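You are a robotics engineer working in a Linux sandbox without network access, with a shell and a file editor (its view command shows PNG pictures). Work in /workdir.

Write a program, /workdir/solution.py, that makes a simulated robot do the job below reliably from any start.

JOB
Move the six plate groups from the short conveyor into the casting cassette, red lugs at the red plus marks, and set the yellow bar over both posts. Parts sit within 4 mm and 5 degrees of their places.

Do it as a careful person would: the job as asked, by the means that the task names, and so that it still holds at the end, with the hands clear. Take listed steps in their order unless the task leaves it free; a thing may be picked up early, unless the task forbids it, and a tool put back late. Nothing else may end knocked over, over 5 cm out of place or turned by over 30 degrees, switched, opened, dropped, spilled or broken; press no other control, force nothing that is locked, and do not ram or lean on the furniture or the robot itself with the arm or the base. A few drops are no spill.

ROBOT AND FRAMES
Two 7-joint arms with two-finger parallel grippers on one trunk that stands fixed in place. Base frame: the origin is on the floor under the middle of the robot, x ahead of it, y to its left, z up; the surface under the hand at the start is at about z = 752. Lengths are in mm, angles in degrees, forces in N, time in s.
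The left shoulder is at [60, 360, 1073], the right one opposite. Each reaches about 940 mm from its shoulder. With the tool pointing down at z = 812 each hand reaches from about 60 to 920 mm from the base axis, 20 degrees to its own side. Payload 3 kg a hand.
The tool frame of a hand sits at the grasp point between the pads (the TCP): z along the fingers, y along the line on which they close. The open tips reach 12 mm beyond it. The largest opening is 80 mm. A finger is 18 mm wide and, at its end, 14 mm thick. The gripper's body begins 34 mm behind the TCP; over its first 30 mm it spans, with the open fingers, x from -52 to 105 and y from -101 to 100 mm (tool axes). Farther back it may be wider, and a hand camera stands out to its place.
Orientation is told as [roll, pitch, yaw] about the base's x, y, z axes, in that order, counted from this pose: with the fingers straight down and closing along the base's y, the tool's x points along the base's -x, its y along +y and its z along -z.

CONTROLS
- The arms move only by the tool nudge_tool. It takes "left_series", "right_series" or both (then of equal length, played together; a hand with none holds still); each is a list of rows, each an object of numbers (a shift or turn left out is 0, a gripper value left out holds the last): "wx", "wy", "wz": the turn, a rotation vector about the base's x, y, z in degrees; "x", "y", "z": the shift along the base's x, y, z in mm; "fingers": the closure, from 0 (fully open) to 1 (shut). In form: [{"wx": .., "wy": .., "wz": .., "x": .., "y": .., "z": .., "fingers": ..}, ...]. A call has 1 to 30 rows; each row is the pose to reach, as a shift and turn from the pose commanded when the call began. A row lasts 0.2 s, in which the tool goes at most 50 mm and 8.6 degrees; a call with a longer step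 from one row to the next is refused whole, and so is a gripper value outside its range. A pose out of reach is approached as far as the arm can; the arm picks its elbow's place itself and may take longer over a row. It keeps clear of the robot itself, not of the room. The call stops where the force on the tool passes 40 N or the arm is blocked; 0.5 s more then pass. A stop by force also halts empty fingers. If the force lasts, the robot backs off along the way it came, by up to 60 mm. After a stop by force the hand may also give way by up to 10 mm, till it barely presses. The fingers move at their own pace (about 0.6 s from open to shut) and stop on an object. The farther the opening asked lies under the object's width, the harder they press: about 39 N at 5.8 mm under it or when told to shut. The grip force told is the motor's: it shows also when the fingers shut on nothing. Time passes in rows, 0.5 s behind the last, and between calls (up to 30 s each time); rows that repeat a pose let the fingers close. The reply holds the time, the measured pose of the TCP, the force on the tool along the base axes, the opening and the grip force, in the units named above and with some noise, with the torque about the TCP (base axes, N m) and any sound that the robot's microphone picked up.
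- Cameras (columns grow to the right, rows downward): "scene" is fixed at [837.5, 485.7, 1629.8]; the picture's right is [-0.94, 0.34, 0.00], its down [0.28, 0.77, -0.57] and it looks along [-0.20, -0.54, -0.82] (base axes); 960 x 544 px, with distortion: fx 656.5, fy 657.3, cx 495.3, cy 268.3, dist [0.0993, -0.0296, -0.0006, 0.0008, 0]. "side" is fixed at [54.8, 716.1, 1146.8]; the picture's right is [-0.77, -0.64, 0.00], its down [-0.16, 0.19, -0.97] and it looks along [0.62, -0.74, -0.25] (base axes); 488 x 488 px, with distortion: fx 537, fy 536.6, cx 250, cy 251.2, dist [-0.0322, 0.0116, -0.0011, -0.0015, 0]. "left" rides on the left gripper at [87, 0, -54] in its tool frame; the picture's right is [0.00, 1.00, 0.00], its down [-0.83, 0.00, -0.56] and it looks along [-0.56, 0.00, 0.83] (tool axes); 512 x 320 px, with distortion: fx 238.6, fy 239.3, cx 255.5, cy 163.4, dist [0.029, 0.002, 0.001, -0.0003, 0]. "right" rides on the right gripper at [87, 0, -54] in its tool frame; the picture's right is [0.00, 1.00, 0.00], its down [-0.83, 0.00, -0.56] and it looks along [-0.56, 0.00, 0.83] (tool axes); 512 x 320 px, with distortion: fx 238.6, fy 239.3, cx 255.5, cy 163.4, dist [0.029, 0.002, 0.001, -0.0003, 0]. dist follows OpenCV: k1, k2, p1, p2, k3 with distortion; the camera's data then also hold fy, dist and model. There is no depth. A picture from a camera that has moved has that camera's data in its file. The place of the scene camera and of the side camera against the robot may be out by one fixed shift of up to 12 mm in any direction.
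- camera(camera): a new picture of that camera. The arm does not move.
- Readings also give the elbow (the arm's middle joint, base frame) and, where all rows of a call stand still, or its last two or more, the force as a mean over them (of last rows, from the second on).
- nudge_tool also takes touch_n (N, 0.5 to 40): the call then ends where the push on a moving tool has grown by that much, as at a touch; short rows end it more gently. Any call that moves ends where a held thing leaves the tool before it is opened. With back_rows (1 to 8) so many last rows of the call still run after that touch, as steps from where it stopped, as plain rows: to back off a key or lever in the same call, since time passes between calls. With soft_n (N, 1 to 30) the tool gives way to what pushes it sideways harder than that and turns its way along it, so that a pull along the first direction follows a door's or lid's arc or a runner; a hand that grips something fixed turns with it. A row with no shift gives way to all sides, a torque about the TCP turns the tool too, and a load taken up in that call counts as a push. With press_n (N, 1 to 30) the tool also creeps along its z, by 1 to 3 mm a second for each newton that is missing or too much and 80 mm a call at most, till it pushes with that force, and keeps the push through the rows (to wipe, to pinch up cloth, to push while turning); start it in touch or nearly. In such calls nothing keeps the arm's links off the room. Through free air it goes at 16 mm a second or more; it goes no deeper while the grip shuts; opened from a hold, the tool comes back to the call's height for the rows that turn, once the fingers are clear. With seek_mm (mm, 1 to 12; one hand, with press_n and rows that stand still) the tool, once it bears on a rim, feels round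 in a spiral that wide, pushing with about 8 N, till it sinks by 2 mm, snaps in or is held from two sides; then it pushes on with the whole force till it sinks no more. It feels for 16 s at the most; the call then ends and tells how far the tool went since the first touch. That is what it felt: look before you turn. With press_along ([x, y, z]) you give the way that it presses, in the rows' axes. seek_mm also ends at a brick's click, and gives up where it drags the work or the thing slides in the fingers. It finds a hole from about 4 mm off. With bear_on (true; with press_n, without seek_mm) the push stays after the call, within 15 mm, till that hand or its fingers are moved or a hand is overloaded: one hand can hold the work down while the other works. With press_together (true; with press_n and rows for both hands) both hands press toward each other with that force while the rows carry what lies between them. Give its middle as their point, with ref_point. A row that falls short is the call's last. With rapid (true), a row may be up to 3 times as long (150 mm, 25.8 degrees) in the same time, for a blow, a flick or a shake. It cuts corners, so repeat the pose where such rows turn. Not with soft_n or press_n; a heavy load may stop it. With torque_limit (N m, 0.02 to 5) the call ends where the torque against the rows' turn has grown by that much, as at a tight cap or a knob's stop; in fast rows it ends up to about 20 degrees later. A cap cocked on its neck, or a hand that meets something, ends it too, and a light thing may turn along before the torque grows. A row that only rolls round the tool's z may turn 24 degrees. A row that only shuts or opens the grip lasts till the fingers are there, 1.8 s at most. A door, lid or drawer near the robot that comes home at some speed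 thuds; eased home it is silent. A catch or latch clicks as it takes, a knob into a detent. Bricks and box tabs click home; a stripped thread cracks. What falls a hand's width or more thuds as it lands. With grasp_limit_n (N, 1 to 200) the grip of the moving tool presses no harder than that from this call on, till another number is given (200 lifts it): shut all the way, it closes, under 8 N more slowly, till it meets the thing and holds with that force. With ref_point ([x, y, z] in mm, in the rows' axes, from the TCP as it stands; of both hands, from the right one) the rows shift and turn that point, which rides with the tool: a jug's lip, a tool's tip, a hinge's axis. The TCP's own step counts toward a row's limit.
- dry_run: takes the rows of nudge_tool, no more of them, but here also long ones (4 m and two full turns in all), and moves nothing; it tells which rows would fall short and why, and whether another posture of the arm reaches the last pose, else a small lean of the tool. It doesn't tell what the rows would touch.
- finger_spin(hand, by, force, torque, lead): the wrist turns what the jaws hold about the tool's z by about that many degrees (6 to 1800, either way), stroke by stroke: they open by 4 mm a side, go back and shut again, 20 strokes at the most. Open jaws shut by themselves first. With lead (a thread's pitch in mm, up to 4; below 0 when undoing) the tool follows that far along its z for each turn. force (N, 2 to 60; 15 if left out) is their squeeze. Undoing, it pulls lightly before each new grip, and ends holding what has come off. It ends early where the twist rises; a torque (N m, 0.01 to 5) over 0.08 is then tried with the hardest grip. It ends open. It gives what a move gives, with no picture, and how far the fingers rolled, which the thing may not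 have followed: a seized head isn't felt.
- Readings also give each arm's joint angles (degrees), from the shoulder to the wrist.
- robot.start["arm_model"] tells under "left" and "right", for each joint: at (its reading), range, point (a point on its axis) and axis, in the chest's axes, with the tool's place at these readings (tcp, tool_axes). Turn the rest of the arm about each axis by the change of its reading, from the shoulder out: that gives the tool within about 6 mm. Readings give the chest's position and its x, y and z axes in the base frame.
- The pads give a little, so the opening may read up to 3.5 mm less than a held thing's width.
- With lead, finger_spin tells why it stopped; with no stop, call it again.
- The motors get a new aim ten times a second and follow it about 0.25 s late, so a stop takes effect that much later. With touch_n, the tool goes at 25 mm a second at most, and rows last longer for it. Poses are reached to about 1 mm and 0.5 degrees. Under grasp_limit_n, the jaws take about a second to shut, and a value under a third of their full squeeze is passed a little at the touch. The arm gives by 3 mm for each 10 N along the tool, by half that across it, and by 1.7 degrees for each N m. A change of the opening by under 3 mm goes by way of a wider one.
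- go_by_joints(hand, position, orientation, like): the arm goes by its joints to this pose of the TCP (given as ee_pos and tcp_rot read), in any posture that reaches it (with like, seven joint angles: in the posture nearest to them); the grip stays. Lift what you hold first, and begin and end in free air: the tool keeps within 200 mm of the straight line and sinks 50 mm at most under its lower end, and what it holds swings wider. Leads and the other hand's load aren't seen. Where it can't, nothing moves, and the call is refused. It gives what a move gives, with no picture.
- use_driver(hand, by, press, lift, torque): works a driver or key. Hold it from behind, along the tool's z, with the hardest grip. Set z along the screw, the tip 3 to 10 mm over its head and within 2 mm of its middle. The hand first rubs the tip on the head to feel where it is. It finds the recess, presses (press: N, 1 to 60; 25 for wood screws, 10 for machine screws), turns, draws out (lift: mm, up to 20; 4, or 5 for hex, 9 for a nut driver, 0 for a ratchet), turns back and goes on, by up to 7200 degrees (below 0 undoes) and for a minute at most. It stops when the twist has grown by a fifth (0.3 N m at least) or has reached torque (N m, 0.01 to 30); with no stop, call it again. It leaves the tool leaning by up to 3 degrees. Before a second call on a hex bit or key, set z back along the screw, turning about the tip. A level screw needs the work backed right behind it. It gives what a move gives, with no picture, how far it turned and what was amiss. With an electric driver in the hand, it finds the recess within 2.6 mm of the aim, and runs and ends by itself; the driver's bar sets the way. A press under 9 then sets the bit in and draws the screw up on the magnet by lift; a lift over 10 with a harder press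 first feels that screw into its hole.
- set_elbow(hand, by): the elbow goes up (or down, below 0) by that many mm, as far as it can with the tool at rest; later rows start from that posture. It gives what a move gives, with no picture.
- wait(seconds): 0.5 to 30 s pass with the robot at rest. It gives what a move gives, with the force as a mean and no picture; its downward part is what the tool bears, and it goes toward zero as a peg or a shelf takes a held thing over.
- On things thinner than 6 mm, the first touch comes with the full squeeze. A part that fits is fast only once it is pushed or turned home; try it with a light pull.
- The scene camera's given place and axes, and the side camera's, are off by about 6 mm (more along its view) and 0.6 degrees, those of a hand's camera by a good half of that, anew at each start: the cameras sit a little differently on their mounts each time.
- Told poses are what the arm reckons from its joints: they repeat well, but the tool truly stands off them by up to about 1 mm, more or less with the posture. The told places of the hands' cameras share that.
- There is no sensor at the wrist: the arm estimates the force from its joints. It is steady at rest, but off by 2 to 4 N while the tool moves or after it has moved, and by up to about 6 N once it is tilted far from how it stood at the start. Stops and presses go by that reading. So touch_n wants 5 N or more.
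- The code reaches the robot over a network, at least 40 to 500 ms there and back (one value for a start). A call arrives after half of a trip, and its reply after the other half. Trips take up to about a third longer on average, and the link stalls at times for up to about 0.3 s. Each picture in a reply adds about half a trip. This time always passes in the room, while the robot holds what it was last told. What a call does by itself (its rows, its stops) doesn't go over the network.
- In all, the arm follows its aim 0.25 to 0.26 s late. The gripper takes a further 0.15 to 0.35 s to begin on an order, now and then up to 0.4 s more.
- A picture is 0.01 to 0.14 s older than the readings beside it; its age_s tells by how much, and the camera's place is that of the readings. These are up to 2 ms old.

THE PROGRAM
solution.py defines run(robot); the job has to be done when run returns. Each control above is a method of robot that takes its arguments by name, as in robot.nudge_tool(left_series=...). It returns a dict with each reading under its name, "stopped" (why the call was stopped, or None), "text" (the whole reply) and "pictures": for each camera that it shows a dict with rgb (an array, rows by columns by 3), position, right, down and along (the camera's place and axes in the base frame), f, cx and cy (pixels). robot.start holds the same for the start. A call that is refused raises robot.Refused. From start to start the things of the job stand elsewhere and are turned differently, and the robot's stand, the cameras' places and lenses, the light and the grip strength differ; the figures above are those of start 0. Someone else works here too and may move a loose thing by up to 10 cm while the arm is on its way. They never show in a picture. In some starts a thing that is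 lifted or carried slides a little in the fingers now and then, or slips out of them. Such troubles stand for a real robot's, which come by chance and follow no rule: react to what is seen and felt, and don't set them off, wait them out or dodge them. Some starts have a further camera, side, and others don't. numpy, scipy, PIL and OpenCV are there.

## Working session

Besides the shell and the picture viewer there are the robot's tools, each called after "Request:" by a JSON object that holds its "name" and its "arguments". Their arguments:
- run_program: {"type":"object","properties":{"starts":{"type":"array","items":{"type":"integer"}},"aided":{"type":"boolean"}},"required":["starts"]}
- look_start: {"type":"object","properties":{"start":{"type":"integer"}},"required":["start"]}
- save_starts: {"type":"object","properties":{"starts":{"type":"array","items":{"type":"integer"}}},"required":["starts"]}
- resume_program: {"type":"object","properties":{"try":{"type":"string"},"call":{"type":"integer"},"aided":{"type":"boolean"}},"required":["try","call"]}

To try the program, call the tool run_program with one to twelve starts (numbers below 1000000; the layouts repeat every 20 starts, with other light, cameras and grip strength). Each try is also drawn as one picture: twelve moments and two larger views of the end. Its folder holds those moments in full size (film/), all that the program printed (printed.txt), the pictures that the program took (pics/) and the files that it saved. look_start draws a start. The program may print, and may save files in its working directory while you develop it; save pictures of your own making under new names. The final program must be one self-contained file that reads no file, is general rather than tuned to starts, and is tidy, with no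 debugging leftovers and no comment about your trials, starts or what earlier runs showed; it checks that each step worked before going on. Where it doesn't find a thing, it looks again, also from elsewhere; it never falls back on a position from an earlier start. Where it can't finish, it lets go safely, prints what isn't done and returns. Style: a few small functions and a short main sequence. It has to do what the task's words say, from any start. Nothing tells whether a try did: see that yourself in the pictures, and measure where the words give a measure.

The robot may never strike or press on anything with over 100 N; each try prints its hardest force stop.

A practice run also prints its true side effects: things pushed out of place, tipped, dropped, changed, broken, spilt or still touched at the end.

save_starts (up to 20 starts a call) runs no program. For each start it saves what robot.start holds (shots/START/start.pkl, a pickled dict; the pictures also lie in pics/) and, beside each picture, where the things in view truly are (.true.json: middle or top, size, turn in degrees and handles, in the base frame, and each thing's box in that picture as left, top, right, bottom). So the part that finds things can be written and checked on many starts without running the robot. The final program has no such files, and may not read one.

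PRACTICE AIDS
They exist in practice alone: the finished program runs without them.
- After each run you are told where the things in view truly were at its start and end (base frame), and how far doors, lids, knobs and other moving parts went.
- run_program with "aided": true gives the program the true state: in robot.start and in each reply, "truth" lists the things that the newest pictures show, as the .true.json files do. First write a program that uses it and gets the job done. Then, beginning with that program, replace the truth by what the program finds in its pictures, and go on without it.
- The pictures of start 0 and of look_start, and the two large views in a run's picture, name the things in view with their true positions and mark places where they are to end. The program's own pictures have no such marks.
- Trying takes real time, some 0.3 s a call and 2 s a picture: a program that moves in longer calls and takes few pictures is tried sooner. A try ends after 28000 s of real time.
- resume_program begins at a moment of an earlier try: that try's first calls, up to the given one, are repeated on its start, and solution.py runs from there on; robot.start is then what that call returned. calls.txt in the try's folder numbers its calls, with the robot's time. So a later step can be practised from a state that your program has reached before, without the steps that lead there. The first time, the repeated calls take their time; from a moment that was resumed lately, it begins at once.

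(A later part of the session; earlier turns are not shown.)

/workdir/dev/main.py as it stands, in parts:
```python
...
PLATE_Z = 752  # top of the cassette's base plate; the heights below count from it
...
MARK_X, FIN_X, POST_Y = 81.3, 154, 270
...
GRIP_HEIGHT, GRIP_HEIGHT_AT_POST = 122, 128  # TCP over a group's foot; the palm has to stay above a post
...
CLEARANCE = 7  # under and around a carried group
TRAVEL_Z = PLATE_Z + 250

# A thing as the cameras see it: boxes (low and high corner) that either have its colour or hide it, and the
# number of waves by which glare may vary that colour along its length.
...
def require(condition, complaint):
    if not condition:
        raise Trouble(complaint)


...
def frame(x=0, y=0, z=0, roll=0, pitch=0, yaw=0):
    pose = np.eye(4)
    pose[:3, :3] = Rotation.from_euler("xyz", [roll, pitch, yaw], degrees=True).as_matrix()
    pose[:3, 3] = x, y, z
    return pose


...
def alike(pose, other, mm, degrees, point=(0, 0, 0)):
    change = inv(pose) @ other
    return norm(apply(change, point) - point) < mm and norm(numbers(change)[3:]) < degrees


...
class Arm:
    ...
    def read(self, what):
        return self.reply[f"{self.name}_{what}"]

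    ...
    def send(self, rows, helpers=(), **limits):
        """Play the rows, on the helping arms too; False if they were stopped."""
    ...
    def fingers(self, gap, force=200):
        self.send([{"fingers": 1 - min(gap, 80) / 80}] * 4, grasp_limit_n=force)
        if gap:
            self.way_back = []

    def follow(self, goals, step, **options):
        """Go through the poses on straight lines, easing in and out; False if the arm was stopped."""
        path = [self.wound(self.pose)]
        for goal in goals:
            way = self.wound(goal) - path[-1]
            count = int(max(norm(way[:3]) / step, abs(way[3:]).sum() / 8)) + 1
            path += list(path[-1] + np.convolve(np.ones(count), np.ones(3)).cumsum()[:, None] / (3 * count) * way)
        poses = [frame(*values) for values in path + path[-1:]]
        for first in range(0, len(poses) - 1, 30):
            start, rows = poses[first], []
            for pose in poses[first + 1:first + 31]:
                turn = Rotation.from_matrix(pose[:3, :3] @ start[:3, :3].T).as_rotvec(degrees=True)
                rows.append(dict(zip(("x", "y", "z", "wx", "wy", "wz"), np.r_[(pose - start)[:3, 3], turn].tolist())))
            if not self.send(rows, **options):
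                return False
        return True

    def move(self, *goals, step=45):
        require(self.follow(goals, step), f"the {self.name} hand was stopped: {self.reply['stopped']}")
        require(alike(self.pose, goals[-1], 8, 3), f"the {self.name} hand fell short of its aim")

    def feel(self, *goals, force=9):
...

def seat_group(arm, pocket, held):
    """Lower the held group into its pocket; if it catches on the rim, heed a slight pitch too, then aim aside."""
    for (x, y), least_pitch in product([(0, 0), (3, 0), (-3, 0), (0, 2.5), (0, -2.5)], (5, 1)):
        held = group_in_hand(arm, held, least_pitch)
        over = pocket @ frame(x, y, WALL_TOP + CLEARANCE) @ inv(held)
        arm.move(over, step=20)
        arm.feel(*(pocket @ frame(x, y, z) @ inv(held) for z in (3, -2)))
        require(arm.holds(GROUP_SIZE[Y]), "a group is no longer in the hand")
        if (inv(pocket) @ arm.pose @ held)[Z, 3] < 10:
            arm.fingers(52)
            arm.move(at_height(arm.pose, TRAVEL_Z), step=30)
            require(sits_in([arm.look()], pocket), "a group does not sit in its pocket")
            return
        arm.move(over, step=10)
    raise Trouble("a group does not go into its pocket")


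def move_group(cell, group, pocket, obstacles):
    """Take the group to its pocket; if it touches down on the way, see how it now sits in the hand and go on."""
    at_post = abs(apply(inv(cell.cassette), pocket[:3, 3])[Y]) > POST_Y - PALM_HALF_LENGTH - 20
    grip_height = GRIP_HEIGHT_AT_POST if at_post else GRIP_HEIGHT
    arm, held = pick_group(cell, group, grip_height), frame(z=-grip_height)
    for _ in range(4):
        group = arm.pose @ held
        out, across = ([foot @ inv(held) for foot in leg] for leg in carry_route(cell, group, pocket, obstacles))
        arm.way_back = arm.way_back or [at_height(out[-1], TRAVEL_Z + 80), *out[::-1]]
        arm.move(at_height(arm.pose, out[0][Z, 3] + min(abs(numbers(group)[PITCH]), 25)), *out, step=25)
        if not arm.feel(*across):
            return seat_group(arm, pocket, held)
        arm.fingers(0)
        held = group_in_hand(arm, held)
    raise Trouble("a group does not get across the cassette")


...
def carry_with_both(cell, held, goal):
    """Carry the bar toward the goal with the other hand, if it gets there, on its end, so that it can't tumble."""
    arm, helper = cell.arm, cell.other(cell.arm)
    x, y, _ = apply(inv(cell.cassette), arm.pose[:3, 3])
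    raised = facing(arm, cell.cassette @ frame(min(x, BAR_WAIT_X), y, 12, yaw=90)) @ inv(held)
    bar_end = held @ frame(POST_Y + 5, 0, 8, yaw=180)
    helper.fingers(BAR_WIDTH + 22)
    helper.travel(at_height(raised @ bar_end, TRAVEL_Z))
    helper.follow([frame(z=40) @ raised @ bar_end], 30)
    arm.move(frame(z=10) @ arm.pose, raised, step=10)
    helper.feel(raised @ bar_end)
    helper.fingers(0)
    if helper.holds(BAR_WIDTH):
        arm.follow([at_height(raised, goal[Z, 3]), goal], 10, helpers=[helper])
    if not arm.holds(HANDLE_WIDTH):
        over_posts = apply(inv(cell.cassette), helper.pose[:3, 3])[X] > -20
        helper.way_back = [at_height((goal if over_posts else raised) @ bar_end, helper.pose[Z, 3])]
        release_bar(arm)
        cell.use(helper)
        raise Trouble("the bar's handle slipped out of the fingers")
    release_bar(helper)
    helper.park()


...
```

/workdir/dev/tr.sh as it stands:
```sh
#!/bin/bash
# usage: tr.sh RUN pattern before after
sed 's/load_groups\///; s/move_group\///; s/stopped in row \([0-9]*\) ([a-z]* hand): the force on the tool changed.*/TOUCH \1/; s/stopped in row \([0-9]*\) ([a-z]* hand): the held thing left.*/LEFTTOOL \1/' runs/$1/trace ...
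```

```bash
cd /workdir; python - <<'E'
import json,glob
for s in range(1000,1020):
    f=glob.glob(f'shots/{s}/pics/*scene*.true.json') or glob.glob(f'shots/{s}/*scene*.true.json')
    d=json.load(open(f[0]))
    L=d if isinstance(d,list) else d.get('things',d)
    if s==1000: print(json.dumps(L)[:1800])
    print(s,[(t['name'][:18],[round(v) for v in (t.get('centre') or t.get('top') or [0])]) for t in L if 'group' not in t['name']])
E
grep -A40 "^ *16[0-9] \|^155" runs/043_start1002/calls.txt | head -20 | cut -c1-260; python - <<'E'
import pickle
d=pickle.load(open('/workdir/shots/1000/start.pkl','rb'))
print(d.keys()); print(d['arm_model']['left'])
E
```

```text
[{"name": "red-tipped plate group", "centre": [765.0, 250.0, 873.0], "size": [118.0, 38.0, 151.0], "yaw": 0.0, "tilt": 0, "foot_top_z": [798.0, 949.0], "box": [609, 184, 698, 292]}, {"name": "red-tipped plate group", "centre": [765.0, 150.0, 873.0], "size": [118.0, 38.0, 151.0], "yaw": 0.0, "tilt": 0, "foot_top_z": [798.0, 949.0], "box": [574, 224, 666, 335]}, {"name": "red-tipped plate group", "centre": [765.0, 50.0, 873.0], "size": [118.0, 38.0, 151.0], "yaw": 0.0, "tilt": 0, "foot_top_z": [798.0, 949.0], "box": [537, 267, 629, 381]}, {"name": "red-tipped plate group", "centre": [762.0, -49.0, 873.0], "size": [118.0, 38.0, 151.0], "yaw": 1.0, "tilt": 0, "foot_top_z": [798.0, 949.0], "box": [494, 316, 588, 433]}, {"name": "red-tipped plate group", "centre": [765.0, -150.0, 873.0], "size": [118.0, 38.0, 151.0], "yaw": 0.0, "tilt": 0, "foot_top_z": [798.0, 949.0], "box": [444, 373, 542, 496]}, {"name": "red-tipped plate group", "centre": [765.0, -250.0, 873.0], "size": [118.0, 38.0, 151.0], "yaw": 0.0, "tilt": 0, "foot_top_z": [798.0, 949.0], "box": [384, 439, 491, 547]}, {"name": "hold-down bar", "centre": [440.0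, -13.0, 766.0], "size": [580.0, 28.0, 52.0], "yaw": -92.0, "tilt": 0, "foot_top_z": [740.0, 792.0], "box": [242, 196, 503, 431]}, {"name": "cell link", "centre": [575.0, 495.0, 751.0], "size": [50.0, 17.0, 23.0], "yaw": 0.0, "tilt": 0, "foot_top_z": [740.0, 763.0], "box": [598, 158, 625, 177]}, {"name": "cell link", "centre": [575.0, 545.0, 751.0], "size": [50.0, 17.0, 23.0], "yaw": 0.0, "tilt": 0, "foot_top_z": [740.0, 763.0], "box": [611, 145, 637, 164]}, {"name": "cell link", "centre": [575.0, 595.0, 751.0], "size": [50.0, 17.0, 23.0], "yaw": 0.0, "tilt": 0, "foot_top_z": [740.0, 763.0], "box": [623, 132, 649, 151]}, {"name": "motorcycle battery cover", "cen
1000 [('hold-down bar', [440, -13, 766]), ('cell link', [575, 495, 751]), ('cell link', [575, 545, 751]), ('cell link', [575, 595, 751]), ('motorcycle battery', [695, 595, 753]), ('push-in vent plug', [480, 632, 758]), ('cell link', [575, 645, 751])]
1001 [('hold-down bar', [346, -185, 766]), ('leaflet', [879, -142, 1073]), ('motorcycle battery', [595, 445, 753]), ('blue connector', [355, -670, 756]), ('blue lead', [490, -672, 749])]
1002 [('hold-down bar', [271, -79, 766]), ('leaflet', [826, -50, 1073]), ('cell link', [425, 445, 751]), ('blue connector', [575, -570, 756])]
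1003 [('hold-down bar', [327, -141, 766]), ('leaflet', [869, -109, 1073])]
1004 [('hold-down bar', [378, -173, 766]), ('leaflet', [924, -154, 1073]), ('cell link', [525, 345, 751])]
1005 [('hold-down bar', [287, 15, 766]), ('leaflet', [831, -50, 1073]), ('blue connector', [575, -570, 756]), ('cell link', [425, 445, 751]), ('red connector', [565, -625, 756]), ('blue lead', [440, -572, 749]), ('motorcycle battery', [545, 545, 753]), ('cell link', [425, 495, 751])]
1006 [('hold-down bar', [283, 41, 766]), ('leaflet', [821, 9, 1073]), ('cell link', [425, 495, 751]), ('cell link', [425, 545, 751]), ('motorcycle battery', [545, 595, 753]), ('cell link', [425, 595, 751])]
1007 [('hold-down bar', [325, -136, 766]), ('cell link', [475, 445, 751]), ('leaflet', [876, -50, 1073]), ('cell link', [475, 495, 751]), ('blue connector', [625, -570, 756]), ('motorcycle battery', [595, 545, 753]), ('blue lead', [490, -572, 749]), ('cell link', [475, 545, 751])]
1008 [('hold-down bar', [321, -49, 766]), ('leaflet', [882, -61, 1073]), ('cell link', [475, 445, 751])]
1009 [('hold-down bar', [345, -39, 766]), ('leaflet', [876, -100, 1073]), ('cell link', [475, 395, 751]), ('cell link', [475, 445, 751]), ('motorcycle battery', [595, 495, 753])]
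1010 [('hold-down bar', [342, -18, 766]), ('leaflet', [879, 43, 1073]), ('blue connector', [625, -470, 756]), ('cell link', [475, 545, 751]), ('blue lead', [490, -472, 749])]
1011 [('hold-down bar', [289, -110, 766]), ('leaflet', [825, -98, 1073]), ('cell link', [425, 395, 751])]
1012 [('hold-down bar', [442, -184, 766]), ('cell link', [575, 345, 751]), ('blue connector', [455, -670, 756]), ('blue lead', [590, -672, 749]), ('cell link', [575, 395, 751])]
1013 [('hold-down bar', [332, 3, 766]), ('leaflet', [876, 0, 1073]), ('cell link', [475, 495, 751]), ('cell link', [475, 545, 751])]
1014 [('hold-down bar', [447, -226, 766]), ('push-in vent plug', [480, 483, 758]), ('cell link', [575, 545, 751]), ('motorcycle battery', [615, 720, 797]), ('cell link', [575, 495, 751]), ('cell link', [575, 445, 751]), ('cell link', [575, 395, 751])]
1015 [('hold-down bar', [270, -97, 766]), ('leaflet', [828, -102, 1073])]
1016 [('hold-down bar', [435, 44, 766]), ('leaflet', [974, -11, 1073])]
1017 [('hold-down bar', [438, -110, 766])]
1018 [('hold-down bar', [380, 88, 766]), ('leaflet', [922, -7, 1073]), ('cell link', [525, 495, 751])]
1019 [('hold-down bar', [338, -23, 766]), ('leaflet', [870, -47, 1073])]
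155 473.0 s nudge_tool
156 475.3 s nudge_tool
157 478.3 s nudge_tool
158 483.2 s nudge_tool
159 488.7 s nudge_tool
160 488.9 s camera
161 490.9 s nudge_tool
162 493.9 s nudge_tool
163 495.9 s nudge_tool
164 498.6 s nudge_tool
165 503.7 s nudge_tool
166 504.0 s camera
167 507.3 s nudge_tool
168 507.6 s camera
169 511.6 s nudge_tool
170 515.9 s nudge_tool
171 516.2 s camera
172 519.5 s nudge_tool
173 519.7 s camera
174 525.5 s nudge_tool
dict_keys(['stopped', 'text', 'time_s', 'left_ee_pos', 'left_tcp_rot', 'left_contact_force', 'left_moment', 'left_finger_gap', 'left_finger_force', 'left_joint angles', 'left_elbow', 'right_ee_pos', 'right_tcp_rot', 'right_contact_force', 'right_moment', 'right_finger_gap', 'right_finger_force', 'right_joint angles', 'right_elbow', 'chest position', 'chest axes', 'pictures', 'arm_model'])
{'at': [1.52, -0.54, -0.03, 120.66, 0.01, 59.88, 1.45], 'range': [[-164.0, 164.0], [-99.0, 99.0], [-164.0, 164.0], [6.0, 174.0], [-164.0, 164.0], [-33.0, 179.0], [-209.0, 119.0]], 'point': [[60.0, 360.0, 0.0], [60.0, 360.0, 0.0], [57.0, 360.1, 316.0], [139.5, 357.9, 316.8], [512.9, 348.2, 195.4], [512.9, 348.2, 195.4], [600.9, 345.9, 88.4]], 'axis': [[0.0, 0.0, -1.0], [0.0265, 0.9996, 0.0], [0.0094, -0.0003, -1.0], [0.026, 0.9997, 0.0], [-0.8647, 0.0225, 0.5018], [0.0259, 0.9997, -0.0001], [0.0, 0.0001, 1.0]], 'slides': [False, False, False, False, False, False, False], 'tcp': [600.9, 345.9, -11.6], 'tool_axes': [[-1.0, 0.0006, 0.0], [0.0006, 1.0, -0.0001], [0.0, -0.0001, -1.0]]}
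```

View /workdir/runs/043_start1002/film.png

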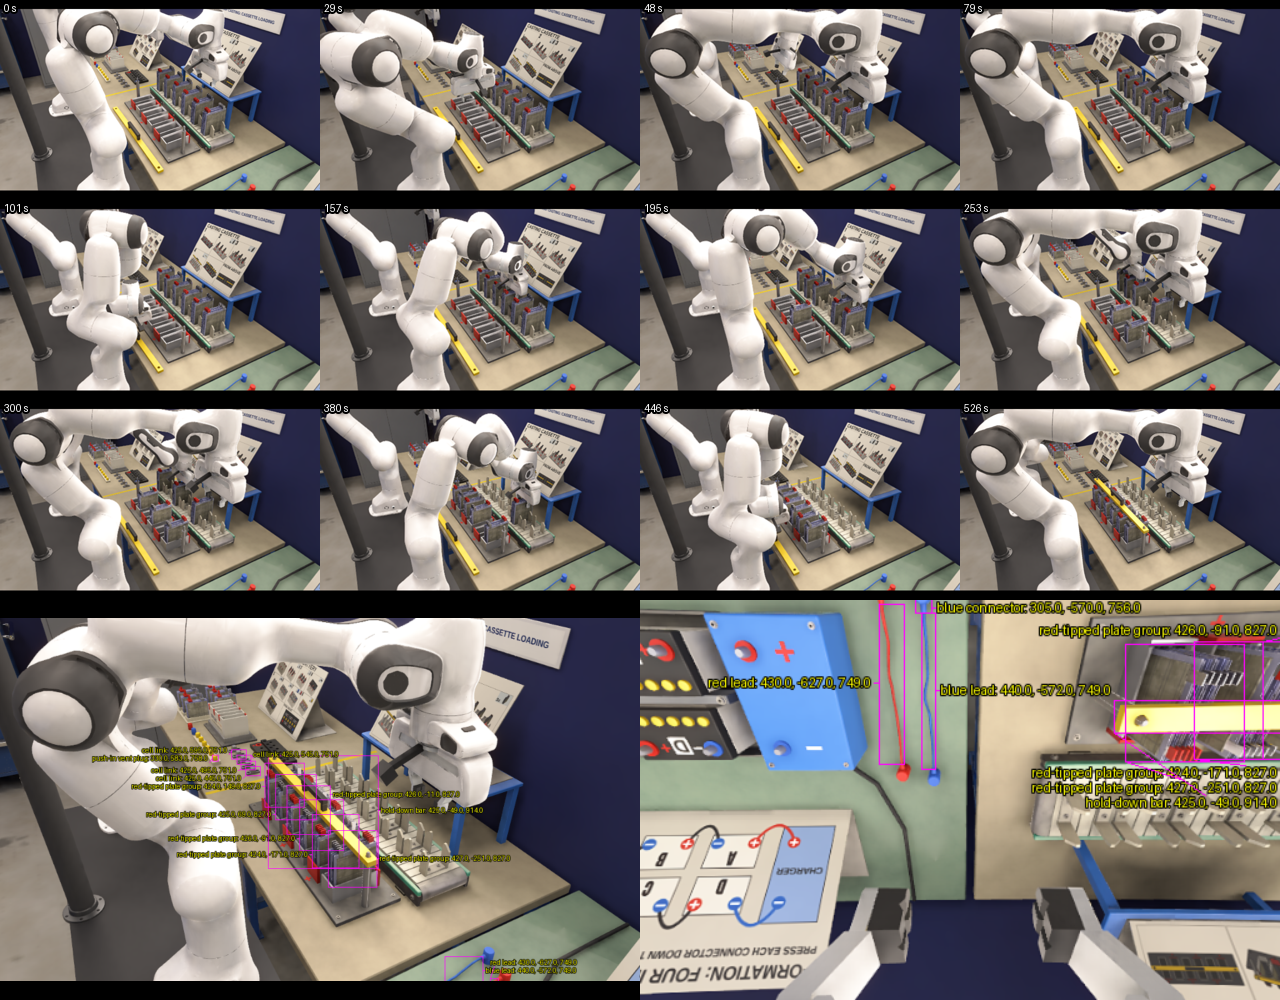

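```bash
cd /workdir; cp dev/main.py dev/main_v043.py; python - <<'E'
p='dev/main.py'; s=open(p).read()
def rep(a,b):
    global s
    assert s.count(a)==1,a
    s=s.replace(a,b)
rep('''TRAVEL_Z = PLATE_Z + 250
''','''TRAVEL_Z = PLATE_Z + 250
SHOULDER_X, SHOULDER_Y, LEAST_REACH = 60, 360, 280  # a hand can't rise closer to its shoulder than that
''')
rep('''        self.send([{"fingers": 1 - min(gap, 80) / 80}] * 4, grasp_limit_n=force)
''','''        rows = [{"fingers": 1 - min(gap, 80) / 80}] * 4
        if not self.send(rows, grasp_limit_n=force):  # a stop halts the fingers
            self.send(rows)
''')
rep('''easing in and out; False if the arm was stopped."""''','''easing in and out; False if the arm was stopped or fell short."""''')
rep('''            if not self.send(rows, **options):
''','''            if not self.send(rows, **options) or not alike(self.pose, pose, 15, 6):
''')
rep('''        require(self.follow(goals, step), f"the {self.name} hand was stopped: {self.reply['stopped']}")
        require(alike(self.pose, goals[-1], 8, 3), f"the {self.name} hand fell short of its aim")
''','''        arrived = self.follow(goals, step) and alike(self.pose, goals[-1], 8, 3)
        require(arrived, f"the {self.name} hand did not get to its aim: {self.reply['stopped'] or 'it fell short'}")
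''')
rep('''def seat_group(arm, pocket, held):
    """Lower the held group into its pocket; if it catches on the rim, heed a slight pitch too, then aim aside."""''',
'''def seat_group(arm, pocket, held, lowest):
    """Lower the held group into its pocket; if it catches on the rim, heed a slight pitch too, then aim aside."""''')
rep("for z in (3, -2)))","for z in (lowest + 5, lowest)))")
rep("    grip_height = GRIP_HEIGHT_AT_POST if at_post else GRIP_HEIGHT\n","    grip_height, lowest = (GRIP_HEIGHT_AT_POST, 3) if at_post else (GRIP_HEIGHT, -2)\n")
rep("return seat_group(arm, pocket, held)","return seat_group(arm, pocket, held, lowest)")
rep('''    bar_end = held @ frame(POST_Y + 5, 0, 8, yaw=180)
''','''    bar_end = held @ frame(POST_Y + 5, 0, 8, yaw=180)
    ahead, aside = (raised @ bar_end)[:2, 3] * (1, helper.side) - (SHOULDER_X, SHOULDER_Y)
    if np.hypot(ahead, aside) < LEAST_REACH:
        raised = frame(y=arm.side * (aside + np.sqrt(LEAST_REACH ** 2 - ahead ** 2))) @ raised
''')
open(p,'w').write(s)
E
awk 'length>120' dev/main.py; cat dev/main.py dev/wrap.py > solution.py; python -c "import ast;ast.parse(open('/workdir/solution.py').read())"
```

```text
(no output)
```

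Request:
{"name": "run_program", "arguments": {"starts": [1002,1005,1006,1007,1008,1009,1010,1012,1014,1018], "aided": true}}

```text
start 1002: the program ran to its end; ended at 524 s after 175 calls; force stops 0; side effects: none; picture: runs/044_start1002/film.png
truly, at the start (base frame, mm): red-tipped plate group middle [615.0, 200.0, 873.0], turned 0.0 degrees; red-tipped plate group middle [615.0, 100.0, 873.0], turned 0.0 degrees; red-tipped plate group middle [618.0, 1.0, 873.0], turned 0.0 degrees; red-tipped plate group middle [614.0, -102.0, 873.0], turned 1.0 degrees; red-tipped plate group middle [615.0, -200.0, 873.0], turned 0.0 degrees; red-tipped plate group middle [612.0, -298.0, 873.0], turned -1.0 degrees; hold-down bar middle [271.0, -79.0, 766.0], turned -88.0 degrees; leaflet middle [826.0, -50.0, 1073.0], turned -90.0 degrees; cell link middle [425.0, 445.0, 751.0], turned 0.0 degrees; blue connector middle [575.0, -570.0, 756.0], turned 180.0 degrees
truly, at the end (base frame, mm): red-tipped plate group middle [424.0, 149.0, 827.0], turned 0.0 degrees; red-tipped plate group middle [425.0, 69.0, 827.0], turned -180.0 degrees; red-tipped plate group middle [426.0, -11.0, 827.0], turned 0.0 degrees; red-tipped plate group middle [426.0, -91.0, 827.0], turned -180.0 degrees; red-tipped plate group middle [424.0, -170.0, 827.0], turned 0.0 degrees; red-tipped plate group middle [426.0, -250.0, 827.0], turned -179.0 degrees; hold-down bar middle [424.0, -50.0, 914.0], turned -90.0 degrees; push-in vent plug middle [330.0, 583.0, 758.0], turned -90.0 degrees; cell link middle [425.0, 495.0, 751.0], turned 0.0 degrees; cell link middle [425.0, 545.0, 751.0], turned 0.0 degrees; blue connector middle [305.0, -570.0, 756.0], turned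 0.0 degrees; blue lead middle [440.0, -572.0, 749.0]; cell link middle [425.0, 445.0, 751.0], turned 0.0 degrees; cell link middle [425.0, 595.0, 751.0], turned 0.0 degrees; red lead middle [430.0, -627.0, 749.0]; red connector middle [295.0, -625.0, 756.0], turned 0.0 degrees
Done: six groups sit in the cassette and the bar lies over both posts.
cpu 44 pictures 44

start 1005: the program ran to its end; ended at 493 s after 176 calls; force stops 0; side effects: none; picture: runs/044_start1005/film.png
truly, at the start (base frame, mm): red-tipped plate group middle [615.0, 200.0, 873.0], turned 0.0 degrees; red-tipped plate group middle [615.0, 100.0, 873.0], turned 0.0 degrees; red-tipped plate group middle [615.0, 0.0, 873.0], turned 0.0 degrees; red-tipped plate group middle [615.0, -100.0, 873.0], turned -4.0 degrees; red-tipped plate group middle [615.0, -200.0, 873.0], turned 0.0 degrees; red-tipped plate group middle [615.0, -300.0, 873.0], turned 0.0 degrees; hold-down bar middle [287.0, 15.0, 766.0], turned -93.0 degrees; leaflet middle [831.0, -50.0, 1073.0], turned -90.0 degrees; blue connector middle [575.0, -570.0, 756.0], turned 180.0 degrees; cell link middle [425.0, 445.0, 751.0], turned 0.0 degrees; red connector middle [565.0, -625.0, 756.0], turned -180.0 degrees; blue lead middle [440.0, -572.0, 749.0]; motorcycle battery cover middle [545.0, 545.0, 753.0], turned -90.0 degrees; cell link middle [425.0, 495.0, 751.0], turned 0.0 degrees
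truly, at the end (base frame, mm): red-tipped plate group middle [426.0, 151.0, 827.0], turned 0.0 degrees; red-tipped plate group middle [426.0, 70.0, 827.0], turned 180.0 degrees; red-tipped plate group middle [425.0, -10.0, 827.0], turned 0.0 degrees; red-tipped plate group middle [425.0, -89.0, 827.0], turned 180.0 degrees; red-tipped plate group middle [425.0, -169.0, 827.0], turned 0.0 degrees; red-tipped plate group middle [426.0, -250.0, 827.0], turned 180.0 degrees; hold-down bar middle [426.0, -49.0, 914.0], turned -90.0 degrees; push-in vent plug middle [330.0, 583.0, 758.0], turned -90.0 degrees; cell link middle [425.0, 545.0, 751.0], turned 0.0 degrees; cell link middle [425.0, 495.0, 751.0], turned 0.0 degrees; blue connector middle [305.0, -570.0, 756.0], turned 0.0 degrees; blue lead middle [440.0, -572.0, 749.0]; cell link middle [425.0, 595.0, 751.0], turned 0.0 degrees; cell link middle [425.0, 445.0, 751.0], turned 0.0 degrees; red lead middle [430.0, -627.0, 749.0]; red connector middle [295.0, -625.0, 756.0], turned 0.0 degrees
Done: six groups sit in the cassette and the bar lies over both posts.
cpu 43 pictures 44

start 1006: the program ran to its end; ended at 530 s after 177 calls; force stops 1, the hardest at 40 N; side effects: none; picture: runs/044_start1006/film.png
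truly, at the start (base frame, mm): red-tipped plate group middle [615.0, 250.0, 873.0], turned 0.0 degrees; red-tipped plate group middle [615.0, 150.0, 873.0], turned 0.0 degrees; red-tipped plate group middle [615.0, 50.0, 873.0], turned 0.0 degrees; red-tipped plate group middle [615.0, -50.0, 873.0], turned 0.0 degrees; red-tipped plate group middle [615.0, -150.0, 873.0], turned 0.0 degrees; red-tipped plate group middle [615.0, -250.0, 873.0], turned 0.0 degrees; hold-down bar middle [283.0, 41.0, 766.0], turned -86.0 degrees; leaflet middle [821.0, 9.0, 1073.0], turned -91.0 degrees; cell link middle [425.0, 495.0, 751.0], turned 0.0 degrees; cell link middle [425.0, 545.0, 751.0], turned 0.0 degrees; motorcycle battery cover middle [545.0, 595.0, 753.0], turned -90.0 degrees; cell link middle [425.0, 595.0, 751.0], turned 0.0 degrees
truly, at the end (base frame, mm): red-tipped plate group middle [426.0, 200.0, 827.0], turned 0.0 degrees; red-tipped plate group middle [426.0, 120.0, 827.0], turned 180.0 degrees; red-tipped plate group middle [425.0, 40.0, 827.0], turned -1.0 degrees; red-tipped plate group middle [426.0, -41.0, 827.0], turned 180.0 degrees; red-tipped plate group middle [426.0, -121.0, 827.0], turned -1.0 degrees; red-tipped plate group middle [424.0, -201.0, 827.0], turned 180.0 degrees; hold-down bar middle [425.0, -1.0, 914.0], turned -90.0 degrees; cell link middle [425.0, 495.0, 751.0], turned 0.0 degrees; cell link middle [425.0, 545.0, 751.0], turned 0.0 degrees; blue connector middle [305.0, -520.0, 756.0], turned 0.0 degrees; blue lead middle [440.0, -522.0, 749.0]; red lead middle [430.0, -577.0, 749.0]; cell link middle [425.0, 595.0, 751.0], turned 0.0 degrees; red connector middle [295.0, -575.0, 756.0], turned 0.0 degrees; push-in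 vent plug middle [330.0, 632.0, 758.0], turned -90.0 degrees; cell link middle [425.0, 645.0, 751.0], turned 0.0 degrees
Done: six groups sit in the cassette and the bar lies over both posts.
cpu 47 pictures 44

start 1007: the program ran to its end; ended at 513 s after 175 calls; force stops 0; side effects: none; picture: runs/044_start1007/film.png
truly, at the start (base frame, mm): red-tipped plate group middle [665.0, 200.0, 873.0], turned 0.0 degrees; red-tipped plate group middle [665.0, 100.0, 873.0], turned 0.0 degrees; red-tipped plate group middle [665.0, 0.0, 873.0], turned 0.0 degrees; red-tipped plate group middle [665.0, -100.0, 873.0], turned 0.0 degrees; red-tipped plate group middle [665.0, -200.0, 873.0], turned 0.0 degrees; red-tipped plate group middle [665.0, -300.0, 873.0], turned 0.0 degrees; hold-down bar middle [325.0, -136.0, 766.0], turned -91.0 degrees; cell link middle [475.0, 445.0, 751.0], turned 0.0 degrees; leaflet middle [876.0, -50.0, 1073.0], turned -90.0 degrees; cell link middle [475.0, 495.0, 751.0], turned 0.0 degrees; blue connector middle [625.0, -570.0, 756.0], turned 180.0 degrees; motorcycle battery cover middle [595.0, 545.0, 753.0], turned -90.0 degrees; blue lead middle [490.0, -572.0, 749.0]; cell link middle [475.0, 545.0, 751.0], turned 0.0 degrees
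truly, at the end (base frame, mm): red-tipped plate group middle [475.0, 151.0, 827.0], turned 0.0 degrees; red-tipped plate group middle [476.0, 71.0, 827.0], turned 180.0 degrees; red-tipped plate group middle [476.0, -9.0, 827.0], turned 0.0 degrees; red-tipped plate group middle [475.0, -89.0, 827.0], turned -180.0 degrees; red-tipped plate group middle [476.0, -170.0, 827.0], turned 0.0 degrees; red-tipped plate group middle [475.0, -250.0, 827.0], turned -180.0 degrees; hold-down bar middle [475.0, -49.0, 914.0], turned -90.0 degrees; push-in vent plug middle [380.0, 583.0, 758.0], turned -90.0 degrees; blue connector middle [355.0, -570.0, 756.0], turned 0.0 degrees; cell link middle [475.0, 545.0, 751.0], turned 0.0 degrees; cell link middle [475.0, 495.0, 751.0], turned 0.0 degrees; red connector middle [345.0, -625.0, 756.0], turned 0.0 degrees; cell link middle [475.0, 595.0, 751.0], turned 0.0 degrees; cell link middle [475.0, 445.0, 751.0], turned 0.0 degrees; blue lead middle [490.0, -572.0, 749.0]
Done: six groups sit in the cassette and the bar lies over both posts.
cpu 45 pictures 44

start 1008: the program ran to its end; ended at 493 s after 175 calls; force stops 1, the hardest at 40 N; side effects: none; picture: runs/044_start1008/film.png
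truly, at the start (base frame, mm): red-tipped plate group middle [665.0, 200.0, 873.0], turned 0.0 degrees; red-tipped plate group middle [665.0, 100.0, 873.0], turned 0.0 degrees; red-tipped plate group middle [665.0, 0.0, 873.0], turned 0.0 degrees; red-tipped plate group middle [665.0, -100.0, 873.0], turned 0.0 degrees; red-tipped plate group middle [665.0, -200.0, 873.0], turned 0.0 degrees; red-tipped plate group middle [665.0, -300.0, 873.0], turned 0.0 degrees; hold-down bar middle [321.0, -49.0, 766.0], turned -86.0 degrees; leaflet middle [882.0, -61.0, 1073.0], turned -90.0 degrees; cell link middle [475.0, 445.0, 751.0], turned 0.0 degrees
truly, at the end (base frame, mm): red-tipped plate group middle [474.0, 150.0, 827.0], turned 0.0 degrees; red-tipped plate group middle [475.0, 71.0, 827.0], turned 180.0 degrees; red-tipped plate group middle [476.0, -10.0, 827.0], turned 0.0 degrees; red-tipped plate group middle [474.0, -91.0, 827.0], turned -180.0 degrees; red-tipped plate group middle [476.0, -170.0, 827.0], turned 0.0 degrees; red-tipped plate group middle [474.0, -251.0, 827.0], turned -179.0 degrees; hold-down bar middle [474.0, -50.0, 914.0], turned -90.0 degrees; push-in vent plug middle [380.0, 582.0, 758.0], turned -90.0 degrees; blue connector middle [355.0, -570.0, 756.0], turned 0.0 degrees; cell link middle [475.0, 545.0, 751.0], turned 0.0 degrees; cell link middle [475.0, 495.0, 751.0], turned 0.0 degrees; red connector middle [345.0, -625.0, 756.0], turned 0.0 degrees; cell link middle [475.0, 595.0, 751.0], turned 0.0 degrees; cell link middle [475.0, 445.0, 751.0], turned 0.0 degrees; blue lead middle [490.0, -572.0, 749.0]
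Done: six groups sit in the cassette and the bar lies over both posts.
cpu 42 pictures 44

start 1009: the program ran to its end; ended at 490 s after 176 calls; force stops 0; side effects: none; picture: runs/044_start1009/film.png
truly, at the start (base frame, mm): red-tipped plate group middle [665.0, 150.0, 873.0], turned 0.0 degrees; red-tipped plate group middle [668.0, 50.0, 873.0], turned 3.0 degrees; red-tipped plate group middle [665.0, -50.0, 873.0], turned 0.0 degrees; red-tipped plate group middle [665.0, -150.0, 873.0], turned 0.0 degrees; red-tipped plate group middle [665.0, -250.0, 873.0], turned 0.0 degrees; red-tipped plate group middle [665.0, -350.0, 873.0], turned 0.0 degrees; hold-down bar middle [345.0, -39.0, 766.0], turned -89.0 degrees; leaflet middle [876.0, -100.0, 1073.0], turned -90.0 degrees; cell link middle [475.0, 395.0, 751.0], turned 0.0 degrees; cell link middle [475.0, 445.0, 751.0], turned 0.0 degrees; motorcycle battery cover middle [595.0, 495.0, 753.0], turned -90.0 degrees
truly, at the end (base frame, mm): red-tipped plate group middle [474.0, 101.0, 827.0], turned 0.0 degrees; red-tipped plate group middle [476.0, 20.0, 827.0], turned -180.0 degrees; red-tipped plate group middle [475.0, -60.0, 827.0], turned 0.0 degrees; red-tipped plate group middle [475.0, -140.0, 827.0], turned -180.0 degrees; red-tipped plate group middle [475.0, -221.0, 827.0], turned 0.0 degrees; red-tipped plate group middle [476.0, -300.0, 827.0], turned 180.0 degrees; hold-down bar middle [476.0, -100.0, 914.0], turned -90.0 degrees; push-in vent plug middle [380.0, 533.0, 758.0], turned -90.0 degrees; blue connector middle [355.0, -620.0, 756.0], turned 0.0 degrees; cell link middle [475.0, 495.0, 751.0], turned 0.0 degrees; cell link middle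 [475.0, 545.0, 751.0], turned 0.0 degrees; cell link middle [475.0, 445.0, 751.0], turned 0.0 degrees; cell link middle [475.0, 595.0, 751.0], turned 0.0 degrees
Done: six groups sit in the cassette and the bar lies over both posts.
cpu 43 pictures 44

start 1010: the program ran to its end; ended at 547 s after 177 calls; force stops 0; side effects: none; picture: runs/044_start1010/film.png
truly, at the start (base frame, mm): red-tipped plate group middle [665.0, 300.0, 873.0], turned 0.0 degrees; red-tipped plate group middle [665.0, 200.0, 873.0], turned 0.0 degrees; red-tipped plate group middle [665.0, 100.0, 873.0], turned 0.0 degrees; red-tipped plate group middle [665.0, 0.0, 873.0], turned 0.0 degrees; red-tipped plate group middle [665.0, -100.0, 873.0], turned 0.0 degrees; red-tipped plate group middle [665.0, -200.0, 873.0], turned 0.0 degrees; hold-down bar middle [342.0, -18.0, 766.0], turned -89.0 degrees; leaflet middle [879.0, 43.0, 1073.0], turned -91.0 degrees; blue connector middle [625.0, -470.0, 756.0], turned 180.0 degrees; cell link middle [475.0, 545.0, 751.0], turned 0.0 degrees; blue lead middle [490.0, -472.0, 749.0]
truly, at the end (base frame, mm): red-tipped plate group middle [475.0, 250.0, 827.0], turned 0.0 degrees; red-tipped plate group middle [475.0, 169.0, 827.0], turned -180.0 degrees; red-tipped plate group middle [475.0, 89.0, 827.0], turned 0.0 degrees; red-tipped plate group middle [475.0, 11.0, 827.0], turned -180.0 degrees; red-tipped plate group middle [475.0, -70.0, 827.0], turned 0.0 degrees; red-tipped plate group middle [474.0, -150.0, 827.0], turned -180.0 degrees; hold-down bar middle [474.0, 50.0, 914.0], turned -90.0 degrees; red connector middle [345.0, -525.0, 756.0], turned 0.0 degrees; blue connector middle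 [355.0, -470.0, 756.0], turned 0.0 degrees; cell link middle [475.0, 545.0, 751.0], turned 0.0 degrees; red lead middle [480.0, -527.0, 749.0]; cell link middle [475.0, 595.0, 751.0], turned 0.0 degrees; blue lead middle [490.0, -472.0, 749.0]; push-in vent plug middle [380.0, 682.0, 758.0], turned -90.0 degrees
Done: six groups sit in the cassette and the bar lies over both posts.
cpu 45 pictures 44

start 1012: the program ran to its end; ended at 495 s after 174 calls; force stops 0; side effects: none; picture: runs/044_start1012/film.png
truly, at the start (base frame, mm): red-tipped plate group middle [765.0, 100.0, 873.0], turned 0.0 degrees; red-tipped plate group middle [765.0, 0.0, 873.0], turned 0.0 degrees; red-tipped plate group middle [768.0, -92.0, 873.0], turned -87.0 degrees; red-tipped plate group middle [765.0, -200.0, 873.0], turned 0.0 degrees; red-tipped plate group middle [765.0, -300.0, 873.0], turned 0.0 degrees; red-tipped plate group middle [767.0, -412.0, 873.0], turned -88.0 degrees; hold-down bar middle [442.0, -184.0, 766.0], turned -91.0 degrees; cell link middle [575.0, 345.0, 751.0], turned 0.0 degrees; blue connector middle [455.0, -670.0, 756.0], turned 0.0 degrees; blue lead middle [590.0, -672.0, 749.0]; cell link middle [575.0, 395.0, 751.0], turned 0.0 degrees
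truly, at the end (base frame, mm): red-tipped plate group middle [575.0, 50.0, 827.0], turned 0.0 degrees; red-tipped plate group middle [574.0, -29.0, 827.0], turned 180.0 degrees; red-tipped plate group middle [575.0, -110.0, 827.0], turned 0.0 degrees; red-tipped plate group middle [575.0, -189.0, 827.0], turned -180.0 degrees; red-tipped plate group middle [575.0, -270.0, 827.0], turned 0.0 degrees; red-tipped plate group middle [575.0, -351.0, 827.0], turned 180.0 degrees; hold-down bar middle [575.0, -150.0, 914.0], turned -90.0 degrees; push-in vent plug middle [480.0, 483.0, 758.0], turned -90.0 degrees
Done: six groups sit in the cassette and the bar lies over both posts.
cpu 47 pictures 44

start 1014: the program ran to its end; ended at 619 s after 209 calls; force stops 0; side effects: none; picture: runs/044_start1014/film.png
truly, at the start (base frame, mm): red-tipped plate group middle [765.0, 98.0, 873.0], turned 1.0 degrees; red-tipped plate group middle [765.0, 0.0, 873.0], turned 0.0 degrees; red-tipped plate group middle [765.0, -100.0, 873.0], turned 0.0 degrees; red-tipped plate group middle [765.0, -200.0, 873.0], turned 0.0 degrees; red-tipped plate group middle [768.0, -303.0, 873.0], turned 0.0 degrees; red-tipped plate group middle [765.0, -400.0, 873.0], turned 0.0 degrees; hold-down bar middle [447.0, -226.0, 766.0], turned -89.0 degrees; push-in vent plug middle [480.0, 483.0, 758.0], turned -90.0 degrees; cell link middle [575.0, 545.0, 751.0], turned 0.0 degrees; motorcycle battery case middle [615.0, 720.0, 797.0], turned -90.0 degrees; cell link middle [575.0, 495.0, 751.0], turned 0.0 degrees; cell link middle [575.0, 445.0, 751.0], turned 0.0 degrees; cell link middle [575.0, 395.0, 751.0], turned 0.0 degrees
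truly, at the end (base frame, mm): red-tipped plate group middle [574.0, 51.0, 827.0], turned 0.0 degrees; red-tipped plate group middle [575.0, -29.0, 827.0], turned -180.0 degrees; red-tipped plate group middle [574.0, -110.0, 827.0], turned 0.0 degrees; red-tipped plate group middle [575.0, -190.0, 827.0], turned -180.0 degrees; red-tipped plate group middle [576.0, -271.0, 827.0], turned 0.0 degrees; red-tipped plate group middle [576.0, -350.0, 827.0], turned -179.0 degrees; hold-down bar middle [574.0, -150.0, 914.0], turned -90.0 degrees; push-in vent plug middle [480.0, 483.0, 758.0], turned -90.0 degrees
Looking again: the right hand did not get to its aim: stopped in row 9 (right hand): the held thing left the tool; the commanded pose is now the measured one
Looking again: the right hand did not get to its aim: stopped in row 8 (right hand): the held thing left the tool; the commanded pose is now the measured one
Done: six groups sit in the cassette and the bar lies over both posts.
cpu 98 pictures 54

start 1018: the program ran to its end; ended at 541 s after 177 calls; force stops 1, the hardest at 40 N; side effects: none; picture: runs/044_start1018/film.png
truly, at the start (base frame, mm): red-tipped plate group middle [715.0, 250.0, 873.0], turned 0.0 degrees; red-tipped plate group middle [715.0, 150.0, 873.0], turned 0.0 degrees; red-tipped plate group middle [715.0, 50.0, 873.0], turned 0.0 degrees; red-tipped plate group middle [717.0, -49.0, 873.0], turned 3.0 degrees; red-tipped plate group middle [715.0, -150.0, 873.0], turned 0.0 degrees; red-tipped plate group middle [715.0, -250.0, 873.0], turned 0.0 degrees; hold-down bar middle [380.0, 88.0, 766.0], turned -87.0 degrees; leaflet middle [922.0, -7.0, 1073.0], turned -88.0 degrees; cell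 link middle [525.0, 495.0, 751.0], turned 0.0 degrees
truly, at the end (base frame, mm): red-tipped plate group middle [525.0, 199.0, 827.0], turned 0.0 degrees; red-tipped plate group middle [526.0, 119.0, 827.0], turned 180.0 degrees; red-tipped plate group middle [524.0, 40.0, 827.0], turned 0.0 degrees; red-tipped plate group middle [525.0, -41.0, 827.0], turned 180.0 degrees; red-tipped plate group middle [525.0, -121.0, 827.0], turned 0.0 degrees; red-tipped plate group middle [524.0, -201.0, 827.0], turned 180.0 degrees; hold-down bar middle [525.0, 0.0, 914.0], turned -90.0 degrees; blue connector middle [405.0, -520.0, 756.0], turned 0.0 degrees; red connector middle [395.0, -575.0, 756.0], turned 0.0 degrees; push-in vent plug middle [430.0, 632.0, 758.0], turned -90.0 degrees; cell link middle [525.0, 495.0, 751.0], turned 0.0 degrees; cell link middle [525.0, 545.0, 751.0], turned 0.0 degrees
Done: six groups sit in the cassette and the bar lies over both posts.
cpu 42 pictures 44
```

```bash
cd /workdir; grep -H "passed its limit" runs/044*/trace.txt | sed 's/stopped in row \([0-9]*\) ([a-z]* hand): the force on the tool passed its limit at \([0-9]*\) N.*/STOP row \1 \2N/; s/load_groups\///; s/move_group\///; s/runs\///; s/\/trace.txt//' | cut -c1-200; grep -c "out of reach" runs/044_*/trace.txt; for s in 1006 1008 1018; do echo == $s; dev/tr.sh 044_start$s "passed its limit" 6 5; done
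```

```text
044_start1006:404.8 #131 seat_group left n4 [428.5, 199.5, 879.8] [0.2, -0.4, -0.4] F [0.4, 2.0, -0.7] gap 38.2 1.7 STOP row 1 40N
044_start1008:301.0 #102 seat_group left n4 [475.4, 149.3, 881.7] [0.0, 0.1, 0.1] F [0.0, 1.4, 3.0] gap 38.0 2.5 STOP row 1 40N
044_start1018:289.3 #89 seat_group right n4 [523.2, -200.5, 880.2] [-0.1, 0.1, 180.0] F [-0.9, -1.3, -0.3] gap 41.6 0.1 STOP row 1 40N
runs/044_start1002/trace.txt:0
runs/044_start1005/trace.txt:0
runs/044_start1006/trace.txt:0
runs/044_start1007/trace.txt:0
runs/044_start1008/trace.txt:0
runs/044_start1009/trace.txt:0
runs/044_start1010/trace.txt:0
runs/044_start1012/trace.txt:0
runs/044_start1014/trace.txt:0
runs/044_start1018/trace.txt:0
== 1006
   fit seat_group/group_in_hand/best_fit/fit red 0.94 centre [427.6, 199.5, 887.0] [-0.3, -1.0, -0.4] moved [1.8, -0.2, 1.6, -0.1, -1.0, -0.4]
   fit seat_group/group_in_hand/best_fit/fit red 0.94 centre [427.3, 199.5, 886.8] [-0.2, -0.8, -0.5] moved [1.1, -0.1, 1.4, -0.0, -0.8, -0.5]
399.7 #129 seat_group left n4 [428.6, 199.7, 936.0] [-0.2, 0.0, -0.5] F [-0.7, -0.2, -11.9] gap 38.0 35.9  
      truth ('red-', (425.0, 199.0, 885.0), -1.0, 0)
403.8 #130 seat_group left n17 [428.1, 199.1, 881.8] [0.2, -0.2, -0.5] F [0.5, -0.1, -11.2] gap 38.0 36.0  
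      truth ('red-', (425.0, 199.0, 831.0), -1.0, 0)
404.8 #131 seat_group left n4 [428.5, 199.5, 879.8] [0.2, -0.4, -0.4] F [0.4, 2.0, -0.7] gap 38.2 1.7 stopped in row 1 (left hand): the force on the tool passed its limit at 40 N (the readin
      truth ('red-', (426.0, 200.0, 828.0), 0.0, 0)
407.0 #132 seat_group left n4 [428.5, 199.9, 879.8] [0.1, -0.3, -0.4] F [-1.0, -0.4, -0.1] gap 52.2 0.0  
      truth ('red-', (426.0, 200.0, 827.0), 0.0, 0)
409.3 #133 seat_group left n8 [428.0, 199.0, 1001.9] [0.1, -0.3, -0.4] F [0.1, -0.4, 0.6] gap 52.2 0.0  
409.3 #134 picture 33 seat_group
== 1008
   fit seat_group/group_in_hand/best_fit/fit red 0.91 centre [476.3, 148.6, 885.7] [-0.1, -0.7, -0.1] moved [2.2, -0.8, 0.7, -0.0, -0.9, -0.0]
   fit seat_group/group_in_hand/best_fit/fit red 0.92 centre [476.1, 148.6, 885.5] [-0.1, -0.4, -0.1] moved [1.7, -0.8, 0.5, 0.0, -0.6, -0.0]
296.2 #100 seat_group left n4 [474.2, 149.3, 936.6] [0.1, -0.3, 0.4] F [-0.7, -1.4, -12.2] gap 38.0 34.9  
      truth ('red-', (474.0, 150.0, 884.0), 0.0, 0)
300.2 #101 seat_group left n17 [475.3, 149.6, 883.7] [-0.1, 0.2, -0.1] F [0.1, -0.2, -11.3] gap 38.0 34.3  
      truth ('red-', (474.0, 150.0, 831.0), 0.0, 0)
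301.0 #102 seat_group left n4 [475.4, 149.3, 881.7] [0.0, 0.1, 0.1] F [0.0, 1.4, 3.0] gap 38.0 2.5 stopped in row 1 (left hand): the force on the tool passed its limit at 40 N (the readings 
      truth ('red-', (474.0, 150.0, 828.0), 0.0, 0)
302.8 #103 seat_group left n4 [475.5, 149.4, 880.4] [0.0, 0.1, 0.1] F [0.6, -1.3, 2.2] gap 52.0 0.2  
      truth ('red-', (474.0, 150.0, 827.0), 0.0, 0)
305.0 #104 seat_group left n8 [474.6, 149.8, 1002.1] [0.0, 0.2, 0.1] F [0.5, -1.3, -0.6] gap 52.0 0.1  
305.0 #105 picture 27 seat_group
== 1018
   fit seat_group/group_in_hand/best_fit/fit red 0.94 centre [525.2, -201.7, 886.7] [0.0, -1.1, 179.9] moved [1.2, 0.6, 2.1, 0.0, -1.2, -0.2]
   fit seat_group/group_in_hand/best_fit/fit red 0.94 centre [525.3, -201.6, 886.6] [0.0, -1.0, 179.8] moved [1.0, 0.5, 1.9, 0.0, -1.1, -0.3]
284.1 #87 seat_group right n4 [522.7, -200.4, 935.8] [0.0, 0.1, -179.9] F [0.2, -1.3, -12.3] gap 38.0 36.7  
      truth ('red-', (524.0, -201.0, 884.0), 180.0, 0)
288.3 #88 seat_group right n17 [522.6, -200.5, 882.3] [0.0, -0.1, -180.0] F [-0.1, -1.0, -11.7] gap 38.0 36.7  
      truth ('red-', (524.0, -201.0, 830.0), 180.0, 0)
289.3 #89 seat_group right n4 [523.2, -200.5, 880.2] [-0.1, 0.1, 180.0] F [-0.9, -1.3, -0.3] gap 41.6 0.1 stopped in row 1 (right hand): the force on the tool passed its limit at 40 N (the r
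      truth ('red-', (524.0, -201.0, 827.0), 180.0, 0)
291.3 #90 seat_group right n4 [523.2, -200.2, 879.9] [-0.1, 0.0, 180.0] F [-0.3, -2.3, 0.2] gap 52.2 0.1  
293.7 #91 seat_group right n8 [522.6, -200.3, 1001.8] [-0.1, 0.0, 180.0] F [0.2, -1.0, -0.4] gap 52.2 0.0  
293.7 #92 picture 24 seat_group
   fit seat_group/sits_in/fit red 0.98 centre [523.9, -201.7, 826.4] [0.0, 0.0, -180.0] moved [0.6, 1.0, -1.3, 0.0, 0.0, 0.0]
```

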